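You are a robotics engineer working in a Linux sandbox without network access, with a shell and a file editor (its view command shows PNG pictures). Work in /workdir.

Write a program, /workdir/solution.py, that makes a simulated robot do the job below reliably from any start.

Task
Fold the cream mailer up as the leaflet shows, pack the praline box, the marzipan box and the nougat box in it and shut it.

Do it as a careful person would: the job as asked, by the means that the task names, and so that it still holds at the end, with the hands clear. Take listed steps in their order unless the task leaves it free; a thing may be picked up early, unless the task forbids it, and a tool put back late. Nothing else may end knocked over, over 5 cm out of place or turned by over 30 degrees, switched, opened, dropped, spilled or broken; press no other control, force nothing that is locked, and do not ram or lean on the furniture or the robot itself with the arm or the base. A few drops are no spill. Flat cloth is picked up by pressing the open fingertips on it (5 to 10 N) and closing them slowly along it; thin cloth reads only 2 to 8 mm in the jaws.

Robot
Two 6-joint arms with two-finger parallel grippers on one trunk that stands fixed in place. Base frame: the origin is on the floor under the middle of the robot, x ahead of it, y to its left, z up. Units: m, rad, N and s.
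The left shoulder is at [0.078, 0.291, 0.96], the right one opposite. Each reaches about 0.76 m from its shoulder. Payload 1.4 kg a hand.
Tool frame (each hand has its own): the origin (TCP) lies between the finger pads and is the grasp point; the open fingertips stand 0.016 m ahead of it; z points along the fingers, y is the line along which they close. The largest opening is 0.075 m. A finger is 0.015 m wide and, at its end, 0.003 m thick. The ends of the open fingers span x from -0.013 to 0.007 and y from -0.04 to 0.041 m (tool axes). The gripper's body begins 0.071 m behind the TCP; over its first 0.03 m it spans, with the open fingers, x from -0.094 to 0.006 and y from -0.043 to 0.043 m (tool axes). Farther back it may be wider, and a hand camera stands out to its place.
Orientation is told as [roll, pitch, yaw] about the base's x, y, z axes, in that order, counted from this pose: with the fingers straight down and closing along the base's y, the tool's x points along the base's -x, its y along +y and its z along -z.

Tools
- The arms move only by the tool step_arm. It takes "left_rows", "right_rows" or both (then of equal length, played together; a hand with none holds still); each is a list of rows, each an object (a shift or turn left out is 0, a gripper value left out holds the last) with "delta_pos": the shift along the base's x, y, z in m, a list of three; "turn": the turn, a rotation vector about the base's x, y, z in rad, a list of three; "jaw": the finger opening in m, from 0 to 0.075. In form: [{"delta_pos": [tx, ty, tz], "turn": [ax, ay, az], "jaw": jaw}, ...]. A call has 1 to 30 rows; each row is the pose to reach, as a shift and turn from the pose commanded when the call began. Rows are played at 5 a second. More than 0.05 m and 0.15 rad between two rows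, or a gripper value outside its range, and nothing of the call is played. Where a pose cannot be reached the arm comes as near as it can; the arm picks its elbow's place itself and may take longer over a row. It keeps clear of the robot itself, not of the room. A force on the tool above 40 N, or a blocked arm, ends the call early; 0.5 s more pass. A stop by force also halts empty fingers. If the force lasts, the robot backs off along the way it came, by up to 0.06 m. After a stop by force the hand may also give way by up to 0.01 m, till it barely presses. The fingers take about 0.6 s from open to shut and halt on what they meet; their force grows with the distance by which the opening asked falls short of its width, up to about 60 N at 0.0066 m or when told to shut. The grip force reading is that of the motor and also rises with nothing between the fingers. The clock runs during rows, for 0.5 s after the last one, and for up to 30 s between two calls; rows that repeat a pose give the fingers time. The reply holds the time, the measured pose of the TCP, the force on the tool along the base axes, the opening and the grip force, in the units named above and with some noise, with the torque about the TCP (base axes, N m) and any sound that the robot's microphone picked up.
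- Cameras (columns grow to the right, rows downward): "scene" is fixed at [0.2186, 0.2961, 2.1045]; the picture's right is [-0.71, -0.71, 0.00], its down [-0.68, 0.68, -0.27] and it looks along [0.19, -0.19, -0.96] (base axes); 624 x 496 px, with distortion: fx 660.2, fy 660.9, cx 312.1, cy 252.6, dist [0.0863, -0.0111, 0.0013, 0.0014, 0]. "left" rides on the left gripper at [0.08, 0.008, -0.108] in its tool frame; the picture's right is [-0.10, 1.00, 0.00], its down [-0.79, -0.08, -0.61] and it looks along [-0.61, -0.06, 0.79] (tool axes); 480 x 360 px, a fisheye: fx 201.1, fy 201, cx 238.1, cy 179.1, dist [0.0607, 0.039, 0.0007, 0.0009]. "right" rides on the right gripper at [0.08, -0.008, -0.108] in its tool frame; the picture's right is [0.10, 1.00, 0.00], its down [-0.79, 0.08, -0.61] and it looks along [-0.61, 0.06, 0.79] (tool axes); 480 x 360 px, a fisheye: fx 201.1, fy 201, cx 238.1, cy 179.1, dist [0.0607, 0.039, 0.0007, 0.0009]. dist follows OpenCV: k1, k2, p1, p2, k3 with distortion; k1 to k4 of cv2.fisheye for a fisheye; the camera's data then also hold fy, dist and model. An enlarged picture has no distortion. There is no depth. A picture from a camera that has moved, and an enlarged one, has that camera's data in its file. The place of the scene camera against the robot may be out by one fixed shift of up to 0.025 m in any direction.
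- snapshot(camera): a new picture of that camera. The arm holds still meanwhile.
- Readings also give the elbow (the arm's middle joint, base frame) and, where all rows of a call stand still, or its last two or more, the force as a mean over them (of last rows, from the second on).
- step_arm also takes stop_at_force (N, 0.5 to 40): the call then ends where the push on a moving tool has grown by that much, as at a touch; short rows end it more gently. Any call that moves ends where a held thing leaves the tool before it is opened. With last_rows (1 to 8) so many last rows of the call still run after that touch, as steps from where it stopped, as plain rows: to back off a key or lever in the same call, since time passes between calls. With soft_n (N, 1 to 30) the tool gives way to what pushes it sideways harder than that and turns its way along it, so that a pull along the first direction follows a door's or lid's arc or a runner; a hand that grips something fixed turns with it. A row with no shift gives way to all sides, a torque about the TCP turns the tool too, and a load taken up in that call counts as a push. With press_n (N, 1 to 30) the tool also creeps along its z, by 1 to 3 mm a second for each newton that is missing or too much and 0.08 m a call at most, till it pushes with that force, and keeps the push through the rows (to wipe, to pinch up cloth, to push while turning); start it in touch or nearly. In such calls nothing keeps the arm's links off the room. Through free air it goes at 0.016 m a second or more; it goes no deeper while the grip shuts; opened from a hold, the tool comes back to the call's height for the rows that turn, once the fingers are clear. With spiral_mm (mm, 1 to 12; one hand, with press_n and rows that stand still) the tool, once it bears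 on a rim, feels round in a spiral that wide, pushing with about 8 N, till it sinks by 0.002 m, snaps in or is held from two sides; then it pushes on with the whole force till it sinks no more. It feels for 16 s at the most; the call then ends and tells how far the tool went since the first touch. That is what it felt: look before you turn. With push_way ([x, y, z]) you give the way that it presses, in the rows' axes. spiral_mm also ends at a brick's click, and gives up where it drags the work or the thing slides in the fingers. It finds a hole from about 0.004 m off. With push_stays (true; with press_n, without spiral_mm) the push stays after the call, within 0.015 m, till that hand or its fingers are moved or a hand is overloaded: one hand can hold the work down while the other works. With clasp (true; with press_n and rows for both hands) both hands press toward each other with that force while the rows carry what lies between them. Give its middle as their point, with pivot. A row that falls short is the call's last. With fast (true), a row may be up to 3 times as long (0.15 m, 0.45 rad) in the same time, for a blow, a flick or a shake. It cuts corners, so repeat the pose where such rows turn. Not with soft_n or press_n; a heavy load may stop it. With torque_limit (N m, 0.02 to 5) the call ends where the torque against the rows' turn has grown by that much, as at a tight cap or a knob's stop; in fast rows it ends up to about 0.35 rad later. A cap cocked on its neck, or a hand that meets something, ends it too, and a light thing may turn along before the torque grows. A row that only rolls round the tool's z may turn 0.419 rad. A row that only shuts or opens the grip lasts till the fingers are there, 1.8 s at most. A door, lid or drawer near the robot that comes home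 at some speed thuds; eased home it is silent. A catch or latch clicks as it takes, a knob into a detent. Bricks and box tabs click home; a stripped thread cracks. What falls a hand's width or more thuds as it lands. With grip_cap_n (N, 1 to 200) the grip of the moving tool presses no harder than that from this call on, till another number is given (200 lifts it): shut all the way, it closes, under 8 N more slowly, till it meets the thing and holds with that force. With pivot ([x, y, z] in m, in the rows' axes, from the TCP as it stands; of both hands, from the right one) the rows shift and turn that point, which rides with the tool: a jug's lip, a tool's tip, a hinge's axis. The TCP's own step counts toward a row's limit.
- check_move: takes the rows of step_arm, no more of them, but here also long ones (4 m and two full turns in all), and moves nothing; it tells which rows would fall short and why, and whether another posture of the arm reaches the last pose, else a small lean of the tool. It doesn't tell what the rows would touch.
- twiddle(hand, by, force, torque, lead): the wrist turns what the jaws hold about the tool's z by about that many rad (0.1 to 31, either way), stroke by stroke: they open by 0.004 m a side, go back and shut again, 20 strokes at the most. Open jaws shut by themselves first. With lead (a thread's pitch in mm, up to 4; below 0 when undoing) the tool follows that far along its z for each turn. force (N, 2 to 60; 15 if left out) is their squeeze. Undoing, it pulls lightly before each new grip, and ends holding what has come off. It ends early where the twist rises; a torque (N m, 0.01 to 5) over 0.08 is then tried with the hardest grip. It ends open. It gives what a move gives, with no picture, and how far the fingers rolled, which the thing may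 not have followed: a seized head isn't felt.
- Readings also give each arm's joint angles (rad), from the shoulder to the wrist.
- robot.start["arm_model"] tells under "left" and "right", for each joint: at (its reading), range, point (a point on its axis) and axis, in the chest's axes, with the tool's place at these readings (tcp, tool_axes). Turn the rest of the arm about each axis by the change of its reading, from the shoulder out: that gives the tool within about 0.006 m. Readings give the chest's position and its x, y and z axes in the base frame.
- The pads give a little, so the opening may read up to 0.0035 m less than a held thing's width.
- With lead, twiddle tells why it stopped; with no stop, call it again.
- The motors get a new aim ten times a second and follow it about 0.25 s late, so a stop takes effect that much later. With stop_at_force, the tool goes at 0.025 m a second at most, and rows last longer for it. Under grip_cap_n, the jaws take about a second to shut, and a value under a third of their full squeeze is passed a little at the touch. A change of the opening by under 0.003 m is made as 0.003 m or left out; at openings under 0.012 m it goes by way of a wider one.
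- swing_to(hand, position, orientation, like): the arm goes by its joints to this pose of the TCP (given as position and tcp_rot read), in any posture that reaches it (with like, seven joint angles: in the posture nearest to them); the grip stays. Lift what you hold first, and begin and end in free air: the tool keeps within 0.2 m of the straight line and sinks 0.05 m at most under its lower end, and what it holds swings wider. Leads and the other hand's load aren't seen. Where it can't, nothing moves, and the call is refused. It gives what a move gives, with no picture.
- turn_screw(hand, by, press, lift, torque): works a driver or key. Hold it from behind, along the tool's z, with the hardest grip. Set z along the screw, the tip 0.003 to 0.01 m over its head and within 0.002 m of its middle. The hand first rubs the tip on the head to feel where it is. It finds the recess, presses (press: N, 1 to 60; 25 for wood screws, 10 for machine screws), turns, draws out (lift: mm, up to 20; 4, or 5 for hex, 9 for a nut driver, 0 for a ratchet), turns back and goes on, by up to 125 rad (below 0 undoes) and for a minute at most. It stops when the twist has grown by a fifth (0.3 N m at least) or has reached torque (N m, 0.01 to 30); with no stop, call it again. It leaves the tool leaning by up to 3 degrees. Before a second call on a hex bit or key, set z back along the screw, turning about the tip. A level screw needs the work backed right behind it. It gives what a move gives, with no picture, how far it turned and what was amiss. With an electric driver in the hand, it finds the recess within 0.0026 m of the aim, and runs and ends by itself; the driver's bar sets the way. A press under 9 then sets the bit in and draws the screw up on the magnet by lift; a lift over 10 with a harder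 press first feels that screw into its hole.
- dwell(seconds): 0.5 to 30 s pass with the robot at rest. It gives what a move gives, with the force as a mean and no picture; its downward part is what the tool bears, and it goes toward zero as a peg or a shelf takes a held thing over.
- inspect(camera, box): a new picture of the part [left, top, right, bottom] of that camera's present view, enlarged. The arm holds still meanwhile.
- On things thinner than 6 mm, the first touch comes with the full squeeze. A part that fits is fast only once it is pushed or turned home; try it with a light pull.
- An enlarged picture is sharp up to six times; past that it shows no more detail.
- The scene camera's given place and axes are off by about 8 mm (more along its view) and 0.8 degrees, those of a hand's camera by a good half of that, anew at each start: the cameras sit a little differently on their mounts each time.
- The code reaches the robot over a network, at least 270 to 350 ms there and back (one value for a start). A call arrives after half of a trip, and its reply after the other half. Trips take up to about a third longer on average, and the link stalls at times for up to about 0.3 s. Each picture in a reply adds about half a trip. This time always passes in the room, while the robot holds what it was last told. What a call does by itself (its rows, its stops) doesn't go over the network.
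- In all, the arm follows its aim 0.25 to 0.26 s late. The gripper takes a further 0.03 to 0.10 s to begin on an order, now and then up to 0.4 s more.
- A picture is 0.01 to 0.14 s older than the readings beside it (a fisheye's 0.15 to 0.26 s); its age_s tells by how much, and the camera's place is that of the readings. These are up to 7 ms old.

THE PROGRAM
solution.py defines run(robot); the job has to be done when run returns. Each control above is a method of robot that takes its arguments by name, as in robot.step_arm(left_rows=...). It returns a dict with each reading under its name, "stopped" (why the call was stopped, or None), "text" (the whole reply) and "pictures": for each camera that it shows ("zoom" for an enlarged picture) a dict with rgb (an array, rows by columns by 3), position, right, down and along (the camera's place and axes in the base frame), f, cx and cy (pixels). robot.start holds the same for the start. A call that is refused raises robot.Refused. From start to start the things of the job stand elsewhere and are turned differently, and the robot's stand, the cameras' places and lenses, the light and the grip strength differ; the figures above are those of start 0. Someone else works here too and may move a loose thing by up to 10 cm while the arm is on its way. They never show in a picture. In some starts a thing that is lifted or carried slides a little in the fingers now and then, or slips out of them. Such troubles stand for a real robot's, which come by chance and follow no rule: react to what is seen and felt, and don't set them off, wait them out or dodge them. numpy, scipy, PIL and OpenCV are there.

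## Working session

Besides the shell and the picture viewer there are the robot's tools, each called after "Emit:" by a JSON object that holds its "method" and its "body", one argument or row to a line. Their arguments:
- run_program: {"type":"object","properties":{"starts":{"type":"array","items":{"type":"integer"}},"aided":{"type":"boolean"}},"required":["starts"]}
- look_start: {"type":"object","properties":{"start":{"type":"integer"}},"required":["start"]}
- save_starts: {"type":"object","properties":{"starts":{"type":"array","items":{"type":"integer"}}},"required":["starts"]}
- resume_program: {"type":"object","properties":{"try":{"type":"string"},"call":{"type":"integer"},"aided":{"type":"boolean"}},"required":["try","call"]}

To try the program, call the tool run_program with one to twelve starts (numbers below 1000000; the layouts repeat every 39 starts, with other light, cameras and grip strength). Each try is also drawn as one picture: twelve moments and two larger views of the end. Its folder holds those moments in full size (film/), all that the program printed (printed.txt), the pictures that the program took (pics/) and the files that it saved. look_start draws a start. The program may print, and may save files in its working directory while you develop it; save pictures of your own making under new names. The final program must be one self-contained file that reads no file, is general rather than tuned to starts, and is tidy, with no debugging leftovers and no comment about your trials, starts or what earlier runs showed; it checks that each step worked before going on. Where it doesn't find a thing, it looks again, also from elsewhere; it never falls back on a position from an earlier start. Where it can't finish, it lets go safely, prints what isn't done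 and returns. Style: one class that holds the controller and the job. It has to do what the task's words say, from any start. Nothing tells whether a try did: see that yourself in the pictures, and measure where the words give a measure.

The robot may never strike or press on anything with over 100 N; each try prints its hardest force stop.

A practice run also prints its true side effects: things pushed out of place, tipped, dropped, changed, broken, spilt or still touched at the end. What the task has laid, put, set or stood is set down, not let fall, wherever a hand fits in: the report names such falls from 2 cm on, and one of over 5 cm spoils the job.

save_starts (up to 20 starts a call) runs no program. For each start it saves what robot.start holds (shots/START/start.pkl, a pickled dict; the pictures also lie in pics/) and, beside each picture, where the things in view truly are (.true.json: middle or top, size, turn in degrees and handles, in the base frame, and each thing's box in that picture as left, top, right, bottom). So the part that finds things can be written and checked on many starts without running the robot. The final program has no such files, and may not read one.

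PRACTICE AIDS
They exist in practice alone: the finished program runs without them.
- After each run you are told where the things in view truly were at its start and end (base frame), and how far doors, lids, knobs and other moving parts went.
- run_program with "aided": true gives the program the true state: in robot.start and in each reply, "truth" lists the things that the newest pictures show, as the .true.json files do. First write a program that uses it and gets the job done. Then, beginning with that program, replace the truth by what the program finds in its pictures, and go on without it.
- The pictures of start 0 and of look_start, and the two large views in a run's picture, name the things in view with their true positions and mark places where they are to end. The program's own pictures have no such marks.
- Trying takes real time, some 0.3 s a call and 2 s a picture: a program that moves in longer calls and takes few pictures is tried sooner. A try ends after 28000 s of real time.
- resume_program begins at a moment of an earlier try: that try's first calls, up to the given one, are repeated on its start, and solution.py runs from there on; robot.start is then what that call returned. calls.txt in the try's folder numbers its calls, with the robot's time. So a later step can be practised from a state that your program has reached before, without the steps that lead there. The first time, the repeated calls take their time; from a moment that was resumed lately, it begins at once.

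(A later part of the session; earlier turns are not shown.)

```bash
cd /workdir; wc dev/job.py; grep -n "^class \|^def \|    def " dev/job.py | awk -F: '{printf "%s:%s; ", $1, $2}' | sed 's/    def //g; s/(self[^;]*;/;/g'
```

```text
  2173  15393 127141 dev/job.py
60:def turn(vector); 64:def linked(axes, points, angles, parents); 76:def turn_of(matrix); 80:def unit(vector); 84:def wrapped(angle); 88:def sind(angle); 92:def cosd(angle); 96:def make_panels(); 98:whole(half); 125:def outer_edge(name); 133:def raster(outlines, holes=()); 141:def look_up(table, uv, *index); 147:def covered(mask, uv, *index); 151:def make_hand(); 167:def make_edges(); 213:def project(view, points); 232:def sample(image, pixels); 238:class Setback(Exception); 242:class MailerJob; 243:__init__; 264:learn_arm; 278:read_pose; 282:read_joints; 286:forward; 292:inverse; 304:sag; 309:true_pose; 317:joints_for; 327:pose; 330:resync; 336:plan; 367:reach; 373:leverage; 378:command; 387:force; 394:move; 412:travel; 423:correct; 433:steer; 446:play; 467:fold; 470:set_folds; 474:basis; 477:world; 480:local; 484:attitude(heading=0.0, lean_u=0.0, lean_v=0.0); 489:aim; 503:frames; 510:make_view; 522:unhidden; 538:snap; 541:camera_pose; 547:seat_camera; 560:    seated(change); 563:    pixels(change, points); 584:edge_points; 596:crossings(rots, shifts, eye, points); 604:edges_in_sight; 621:pixel_values(image, pixels, *index); 625:match_edges; 648:edge_maps(view, spread); 659:support; 668:search; 672:    around(k, step); 695:edge_system; 711:camera_twists; 716:loosen; 720:track; 746:top_view; 756:tints; 758:    split(colour); 769:off_blank; 773:find_table_edge; 785:find_leaflet; 803:treat_evidence; 805:    above(value, limit, width); 817:search_treat; 836:fit_treat; 859:search_blank; 888:scene; 898:body; 906:obstacle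; 909:room; 929:slack; 935:own_room; 943:rehearse; 965:go_to; 967:    detours(axes); 996:get_to; 1005:vantage; 1016:park; 1027:survey; 1052:lookout(x, y, lean); 1055:overview; 1068:calibrate; 1088:take_bearings; 1101:apart(first, second); 1105:locate; 1134:led; 1138:glance; 1144:look; 1155:spot_treat; 1168:find_treat; 1181:course; 1191:at_rest; 1201:effort; 1215:grasp(spot, into, side); 1220:pinches; 1239:on_panel(name, grasp, scene, jaw=0.0, back=0.0, **more); 1245:find_hold; 1267:press; 1272:landing(aim, force); 1277:let_go; 1282:plan_grip; 1295:clear_of(name); 1299:pinch; 1308:gripping; 1311:check_pinch; 1315:holding; 1318:lead; 1330:relax; 1334:tow; 1342:release; 1348:leeway; 1359:suppose; 1372:places_near; 1379:flat_places; 1386:arrange; 1396:bring; 1410:route; 1427:plan_slide; 1459:slide; 1475:leant; 1483:by_flap; 1490:lift_by_edge; 1514:push_over; 1519:    at(angle, gap, pushing); 1533:bodies; 1538:wing_axes; 1552:plan_wing; 1561:raise_wing; 1581:plan_back; 1598:raise_back; 1619:plan_crease; 1630:crease_front; 1632:    plan(start); 1641:    plan_from_here(); 1662:plan_push; 1679:push_aims; 1683:farthest; 1687:push_front; 1712:thread; 1732:touching; 1740:plan_swing; 1752:push_spot(hand, name); 1756:swing_aims; 1761:    at(angle, gap=0.0, share=0.0, back=0.0); 1771:swing_flap; 1781:roll_aims; 1787:    axes(lean); 1817:plan_roll; 1828:roll_side; 1841:find_top; 1854:press_top; 1861:plan_side; 1874:loose_ears; 1877:joints_at; 1880:fold_side; 1882:    plan(); 1915:latch; 1926:loose_flaps; 1930:plan_flaps; 1935:    plan(held, lid); 1954:fold_flaps; 1965:box_places; 1968:shut_aims; 1972:    at(lid, tuck, lean, jaw=None, push=2.0, gap=0.0, up=0.0, **more); 1989:plan_shut; 2004:shut; 2028:pick_aims; 2038:place_aims; 2045:plan_pick; 2055:plan_place; 2062:pack; 2080:inside; 2083:carry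; 2112:check_grip; 2118:height_of; 2123:next_step; 2144:let_go_of_all; 2157:work; 
```

```bash
cd /workdir; sed -n 1,58p dev/job.py; sed -n 238,502p dev/job.py
```

```text
"""Fold the mailer as its leaflet shows, pack the three treat boxes and shut it."""
from collections import Counter
from itertools import product

import cv2
import numpy as np
from scipy.spatial import cKDTree
from scipy.spatial.transform import Rotation, Slerp

HANDS = ("left", "right")
TABLE = 0.72
UP = np.array([0.0, 0.0, 1.0])
TIP = np.array([0.0, 0.0, 0.016])
DOWNWARD = np.diag([-1.0, 1.0, -1.0])
JOINTS = [0, 1, 3, 4, 5, 6]
STIFFNESS = np.array([80.0, 80.0, 80.0, 12.0, 10.0, 10.0])
FRICTION_LAG = np.array([4.0, 13.0, 8.0, 10.0, 9.0, 7.0]) * 1e-3
UNSEEN_GIVE = np.array([0.0, 0.0, 0.0, 0.01, 0.01, 0.01])
STRAIGHT_ELBOW = 0.25
HALF_CARD = 0.0015
OTHER = {"left": "right", "right": "left"}
SIGN = {"left": -1, "right": 1}
SIDE = (" outer", " top", " inner")
EARS = (" front ear", " back ear")
OPEN = 0.03
FLOOR_SPOTS = sorted(product((0, -30, 30, -60, 60), (0, -22, 22, -34, -42)), key=lambda spot: np.hypot(*spot))
HOLD_WAYS = sorted(product((0, -30, 30, -60, 60, -90, 90, -120, 120), (0, 12, -12, 23, -23, 33, -33), (0, -10, -20, -30, 10)),
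                   key=lambda way: np.hypot(*way[1:]))
# Rolling a side up: its three creases' angles, the finger's distance down the inner wall, the hand's lean.
SIDE_ROLL = ((14, 3, 3, 47, 55), (40, 8, 8, 46, 50), (65, 8, 8, 44, 44), (90, 12, 8, 42, 35), (90, 44, 13, 42, 24),
             (90, 74, 14, 42, 12), (90, 86, 30, 42, 6), (90, 90, 50, 43, 2), (90, 88, 72, 45, 0))
ELASTIC = 11.0
KEPT = 0.6
SLIP = 0.45
YIELD = 18.0
EAR_PEAK = 156.0
WING_UP = 92.0
FARTHEST_PUSH = 0.068
# Leading the back wall over: its angle, and those of the lid, the wing and the ears that the table bends.
BACK_COURSE = ((35, 0, 25, 0), (70, 0, 5, 0), (100, 0, 0, 0), (134, -34, -8, 0), (162, -62, -15, -75))
# The lid's flaps: the least angle at which each goes into the box, and how far it is swung over.
FLAPS = {"tuck": (68, 164), "left wing": (83, 165), "right wing": (83, 165)}
MOST_TRIES = 6
ROOMY = 12.0
HOOK = 28.0
TREATS = {"praline box": (0.020, 0.037, 0.0095), "marzipan box": (0.020, 0.038, 0.0085), "nougat box": (0.019, 0.036, 0.0085)}
SLOT = {"praline box": -46, "marzipan box": 46, "nougat box": 0}
GENTLE = 10.0
BOARD = 0.01
# Ways to look at something: distance, lean back, lean outward, turn about the fingers.
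PARKS = [(0.26, 12, 38), (0.28, 0, 32), (0.28, 26, 44)]
SURVEY_WAYS = [(0.24, 0, 10, 0), (0.17, 8, 8, 0), (0.13, 15, 20, 70), (0.13, 25, -10, -35), (0.14, 15, 45, 0)]
LOOKOUTS = [(0.25, 0.52, 0), (0.32, 0.2, 0), (0.4, 0.1, 14)]
VIAS = [(0, 0.1, 0.24), (-0.06, 0.2, 0.2), (-0.08, 0.1, 0.3)]
SEARCH_SPOTS = [(0.47, -0.22), (0.36, -0.24), (0.58, -0.2), (0.45, -0.05), (0.47, -0.36), (0.42, 0.12)]

g=lambda v:','.join(f'{x:.0f}' for x in v)

class Setback(Exception):
    """A step cannot go on as planned."""


class MailerJob:
    def __init__(self, robot):
        self.robot = robot
        self.reading = robot.start
        self.state = np.zeros(FOLD.stop)
        self.cov = np.diag(np.r_[ARM_SPREAD, ARM_SPREAD, 1.0, 1.0, 1.0, np.full(len(NAMES), 1e-4)] ** 2)
        self.chain, self.mount, self.lens = {}, {}, {}
        self.sent, self.last, self.jaw, self.trim = {}, {}, {}, {}
        self.blocks = {"platform": PLATFORM}
        self.rests = dict.fromkeys(NAMES, 0.0)
        self.held, self.carried = {}, None
        self.table_edge = 0.31
        self.wood = {}
        self.latched, self.packed, self.clicks = set(), set(), 0
        self.seen = np.zeros(len(NAMES))
        self.lag = {hand: np.array([FRICTION_LAG, FRICTION_LAG]) for hand in HANDS}
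        for hand in HANDS:
            self.learn_arm(hand)
            self.resync(hand)

    # ---- the arms ----

    def learn_arm(self, hand):
        start = self.robot.start
        model, picture = start["arm_model"][hand], start["pictures"][hand]
        chest = np.array(start["chest position"])
        self.chain[hand] = dict(
            at=np.array(model["at"])[JOINTS], limits=np.array(model["range"])[JOINTS],
            points=np.array(model["point"])[JOINTS] + chest, axes=unit(np.array(model["axis"])[JOINTS]),
            tcp=np.array(model["tcp"]) + chest, tool=turn(turn_of(np.array(model["tool_axes"]).T)),
            rest=np.array([0.6 if hand == "left" else -0.6, 0.5, 1.2, 0.8, 1.57, 0.0]))
        self.chain[hand]["limits"][2, 0] = STRAIGHT_ELBOW
        place, axes = self.read_pose(hand)
        camera = np.c_[picture["right"], picture["down"], picture["along"]]
        self.mount[hand] = self.lens[hand] = (axes.T @ (picture["position"] - place), turn(turn_of(axes.T @ camera)))

    def read_pose(self, hand):
        axes = Rotation.from_euler("xyz", self.reading[hand + "_tcp_rot"]).as_matrix() @ DOWNWARD
        return np.array(self.reading[hand + "_position"]), axes

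    def read_joints(self, hand):
        guess = np.array(self.reading[hand + "_joint angles"])[JOINTS]
        return self.inverse(hand, *self.read_pose(hand), guess)[0]

    def forward(self, hand, q):
        chain = self.chain[hand]
        rots, shifts = linked(chain["axes"], chain["points"], q - chain["at"], range(-1, 5))
        points, axes = ((rots @ chain[key][..., None])[..., 0] for key in ("points", "axes"))
        return rots[-1] @ chain["tcp"] + shifts[-1], rots[-1] @ chain["tool"], points + shifts, axes

    def inverse(self, hand, place, axes, q):
        limits = self.chain[hand]["limits"]
        for _ in range(40):
            here, rot, points, hinges = self.forward(hand, q)
            error = np.concatenate([place - here, 0.2 * cv2.Rodrigues(axes @ rot.T)[0].ravel()])
            if np.abs(error).max() < 1e-5:
                break
            jac = np.concatenate([np.cross(hinges, here - points), 0.2 * hinges], 1).T
            step = jac.T @ np.linalg.solve(jac @ jac.T + 1e-5 * np.eye(6), error)
            q = np.clip(q + step * min(1, 0.4 / np.abs(step).max()), limits[:, 0] - 0.1, limits[:, 1] + 0.1)
        return q, np.linalg.norm(error)

    def sag(self, hand, q):
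        """How far the wrist hangs under the hand's weight without its motors telling."""
        place, axes, points, hinges = self.forward(hand, q)
        return UNSEEN_GIVE * (np.cross(hinges, place + axes @ (-0.03, 0, -0.12) - points) @ (-11 * UP))

    def true_pose(self, hand, q, state=None):
        errors = (self.state if state is None else state)[ARM[hand]]
        place, axes = self.forward(hand, q + errors[:6] + self.sag(hand, q))[:2]
        base, tilt = self.chain[hand]["points"][0], turn(errors[9:12])
        tip = base + tilt @ (place + axes @ TIP - base) + errors[6:9] + errors[18:]
        axes = turn(errors[15:18]) @ tilt @ axes
        return tip - axes @ TIP, axes

    def joints_for(self, hand, place, axes, guess):
        """The readings at which the tool truly has this pose, and whether the arm gets there."""
        errors, limits = self.state[ARM[hand]], self.chain[hand]["limits"]
        base, tilt = self.chain[hand]["points"][0], turn(errors[9:12])
        tip = base + tilt.T @ (place + axes @ TIP - errors[6:9] - errors[18:] - base)
        axes = tilt.T @ turn(-errors[15:18]) @ axes
        q, miss = self.inverse(hand, tip - axes @ TIP, axes, guess + errors[:6])
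        q = q - errors[:6] - self.sag(hand, q)
        return q, miss < 1e-3 and (q > limits[:, 0] + 0.02).all() and (q < limits[:, 1] - 0.02).all()

    def pose(self, hand):
        return self.true_pose(hand, self.read_joints(hand))

    def resync(self, hand):
        self.sent[hand] = self.read_pose(hand)
        self.last[hand] = dict(q=self.read_joints(hand), jaw=self.reading[hand + "_width"], at=TIP, load=np.zeros(6),
                               way=np.zeros(6))
        self.jaw[hand], self.trim[hand] = self.last[hand]["jaw"], np.zeros(6)

    def plan(self, hand, aims, pace):
        """Rows of joint readings that lead through the aims: straight lines, or by the joints for a swing."""
        rows = [self.last[hand]]
        for aim in aims:
            old = rows[-1]
            place, axes = self.true_pose(hand, old["q"])
            at, load, jaw = aim.get("at", TIP), aim.get("load", np.zeros(6)), aim.get("jaw", old["jaw"])
            start = place + axes @ at
            end, twist = aim.get("point", start), turn_of(aim.get("axes", axes) @ axes.T)
            step = aim.get("pace", pace) / 1000
            count = max(np.linalg.norm(end - start) / step, np.linalg.norm(twist) / min(0.11, 0.03 + 4 * step),
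                        np.linalg.norm((load - old["load"])[:3]) / 3, aim.get("rows", 1))
            if aim.get("swing"):
                goal = self.reach(hand, end - aim["axes"] @ at, aim["axes"], self.chain[hand]["rest"])
                count = max(count, np.abs(goal - old["q"]) @ (14, 14, 10, 5, 5, 3) / 1.5, np.abs(goal - old["q"]).max() * 10)
            count = int(np.ceil(count - 1e-6))
            parts = np.arange(1, count + 1) / count
            if aim is aims[-1] and np.linalg.norm(end - start) / count > 0.007:
                parts = np.r_[parts[:-1], 1 - 0.4 / count, 1 - 0.12 / count, 1]
            for part in parts:
                if aim.get("swing"):
                    q = old["q"] + part * (goal - old["q"])
                else:
                    rot = turn(twist * part) @ axes
                    q = self.reach(hand, start + (end - start) * part - rot @ at, rot, rows[-1]["q"])
                rows.append(dict(q=q, at=at, load=old["load"] + (load - old["load"]) * part, folds=aim.get("folds", {}),
                                 most=aim.get("most", 1),
                                 jaw=old["jaw"] + (jaw - old["jaw"]) * part if aim.get("ease") else jaw,
                                 way=np.clip(rows[-1]["way"] + (q - rows[-1]["q"]) / 0.0015, -1, 1)))
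        return rows

    def reach(self, hand, place, axes, guess):
        q, possible = self.joints_for(hand, place, axes, guess)
        if not possible:
            raise Setback(f"the {hand} hand cannot reach {np.round(place, 3)} {np.round(q, 2)}")
        return q

    def leverage(self, hand, row):
        """How the row's tool point shifts and turns with each joint."""
        place, axes, points, hinges = self.forward(hand, row["q"])
        return np.c_[np.cross(hinges, place + axes @ row["at"] - points), hinges]

    def command(self, hand, row):
        """The pose to ask for so that the soft joints come to the row's readings and push with its load."""
        lag = row["way"] * np.where(row["way"] > 0, *self.lag[hand])
        give = self.leverage(hand, row) @ row["load"] / STIFFNESS
        excess = max(1, np.abs(give).max() / 0.15, np.linalg.norm(give @ self.leverage(hand, row)[:, :3]) / row.get("most", 1))
        q = row["q"] + give / excess + lag + self.trim[hand]
        limits = self.chain[hand]["limits"]
        return self.forward(hand, np.clip(q, limits[:, 0] + 0.01, limits[:, 1] - 0.01))[:2]

    def force(self, hand):
        """The force that the tool exerts, from how far the joints stay behind their command."""
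        row, q = self.last[hand], self.read_joints(hand)
        behind = self.inverse(hand, *self.sent[hand], q)[0] - q - row["way"] * np.where(row["way"] > 0, *self.lag[hand])
        weight = 1 / FRICTION_LAG
        return np.linalg.lstsq(self.leverage(hand, dict(row, q=q))[:, :3] * (weight / STIFFNESS)[:, None], behind * weight)[0]

    def move(self, ways, pace=30, trimmed=False, cap=200):
        """Play each hand's aims; pace is the longest step of a row in mm, cap the hardest grip in N."""
        plans = {hand: self.plan(hand, aims, pace) for hand, aims in ways.items()}
        length, poses, steps = max(map(len, plans.values())), dict(self.sent), []
        for hand, rows in plans.items():
            rows += rows[-1:] * (length - len(rows))
            self.trim[hand] = self.trim[hand] * trimmed
        for i in range(1, length):
            before, poses = poses, {hand: self.command(hand, rows[i]) for hand, rows in plans.items()}
            gaps = {hand: (poses[hand][0] - before[hand][0], turn_of(poses[hand][1] @ before[hand][1].T)) for hand in plans}
            parts = 1 + int(max(max(np.linalg.norm(shift) / 0.046, np.linalg.norm(twist) / 0.14) for shift, twist in gaps.values()))
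            for part in np.arange(1, parts + 1) / parts:
                steps.append({hand: (before[hand][0] + part * shift, turn(part * twist) @ before[hand][1], plans[hand][i])
                              for hand, (shift, twist) in gaps.items()})
        steps.append(steps[-1])
        for first in range(0, len(steps), 30):
            self.play(steps[first:first + 30], cap)

    def travel(self, ways):
        """Move through free air, and learn from where the joints come to rest how much they stick."""
        before = {hand: self.last[hand]["q"] for hand in ways}
        self.move(ways)
        for hand in ways:
            row = self.last[hand]
            short = (row["q"] - self.read_joints(hand)) * row["way"]
            for j in np.flatnonzero(((row["q"] - before[hand]) * row["way"] > 0.04) & (np.abs(row["way"]) == 1)):
                shares = (0.4, 0.2) if row["way"][j] > 0 else (0.2, 0.4)
                self.lag[hand][:, j] = np.clip(self.lag[hand][:, j] + np.multiply(shares, np.clip(short[j], -0.01, 0.01)), 0, 0.03)

    def correct(self, hand, firm=None):
        """Trim the commands by what the joints fall short, except along a firm contact. Gives the miss in mm."""
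        row = self.last[hand]
        short, lever = row["q"] - self.read_joints(hand), self.leverage(hand, row)[:, :3]
        if firm is not None:
            torque = lever @ firm
            short -= torque / STIFFNESS * (torque @ short) / (torque @ (torque / STIFFNESS))
        self.trim[hand] = np.clip(self.trim[hand] + short, -3 / STIFFNESS - 0.01, 3 / STIFFNESS + 0.01)
        return np.linalg.norm(short @ lever) * 1000

    def steer(self, hand, aims, chunk=3, pace=8, within=2.0, tries=3, trimmed=False, cap=200):
        """Lead one hand through the aims in short stretches, correcting it by its readings."""
        for first in range(0, len(aims), chunk):
            stretch = aims[first:first + chunk]
            partner = {OTHER[hand]: [aim["partner"] for aim in stretch]} if "partner" in stretch[0] else {}
            self.move({hand: stretch} | partner, pace, trimmed or first > 0, cap)
            miss = self.correct(hand, stretch[-1].get("firm"))
        for _ in range(tries):
            if miss < within:
                break
            self.move({hand: [dict(aims[-1], swing=False, rows=1)]}, pace, True, cap)
            miss = self.correct(hand, aims[-1].get("firm"))

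    def play(self, steps, cap):
        calls = {}
        for hand in steps[0]:
            (origin, basis), calls[hand + "_rows"] = self.sent[hand], []
            for place, axes, row in (step[hand] for step in steps):
                order = dict(delta_pos=(place - origin).tolist(), turn=turn_of(axes @ basis.T).tolist())
                if abs(row["jaw"] - self.jaw[hand]) >= 0.003:
                    order["jaw"] = self.jaw[hand] = float(row["jaw"])
                calls[hand + "_rows"].append(order)
                self.sent[hand], self.last[hand] = (place, axes), dict(row, folds={})
                self.set_folds(row.get("folds", {}))
        self.reading = self.robot.step_arm(**calls, grip_cap_n=GENTLE if self.carried else cap)
        self.clicks += self.reading["text"].count("click")
        halted = [hand for hand in HANDS if self.reading["stopped"] or f"{hand} hand out of reach" in self.reading["text"]]
        for hand in halted:
            self.resync(hand)
        if halted:
            raise Setback(self.reading["stopped"] or f"the {halted[0]} hand fell short")

    # ---- the mailer's own frame: mm, u to its right, v toward its lid, heights above the table ----

    def fold(self, name):
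        return float(np.degrees(self.state[FOLD][NAMES.index(name)]))

    def set_folds(self, folds):
        for name, angle in folds.items():
            self.state[FOLD][NAMES.index(name)] = np.radians(angle)

    def basis(self):
        return turn(UP * self.state[PLACE][2])

    def world(self, point):
        return np.r_[self.state[PLACE][:2], TABLE] + self.basis() @ point / 1000

    def local(self, point):
        return (point - np.r_[self.state[PLACE][:2], TABLE]) @ self.basis() * 1000

    @staticmethod
    def attitude(heading=0.0, lean_u=0.0, lean_v=0.0):
        """Fingers down with the camera in front, turned by the heading, then the wrist leant toward u and v."""
        down = np.array([[0.0, -1.0, 0.0], [-1.0, 0.0, 0.0], [0.0, 0.0, -1.0]])
        return turn(np.radians([-lean_v, lean_u, 0])) @ turn(UP * np.radians(heading)) @ down

    def aim(self, point, axes=None, jaw=None, force=(0, 0, 0), torque=(0, 0, 0), at=(0, 0, 16), **more):
        """A waypoint: the tool's point `at` is to be at this point and exert this force and torque."""
        basis = self.basis()
        more.update(point=self.world(point), at=np.array(at) / 1000, load=np.r_[basis @ force, basis @ torque])
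        if axes is not None:
            more["axes"] = basis @ axes
        if "firm" in more:
            more["firm"] = basis @ more["firm"]
        if jaw is not None:
            more["jaw"] = jaw / 1000
        return more

    # ---- seeing ----
```

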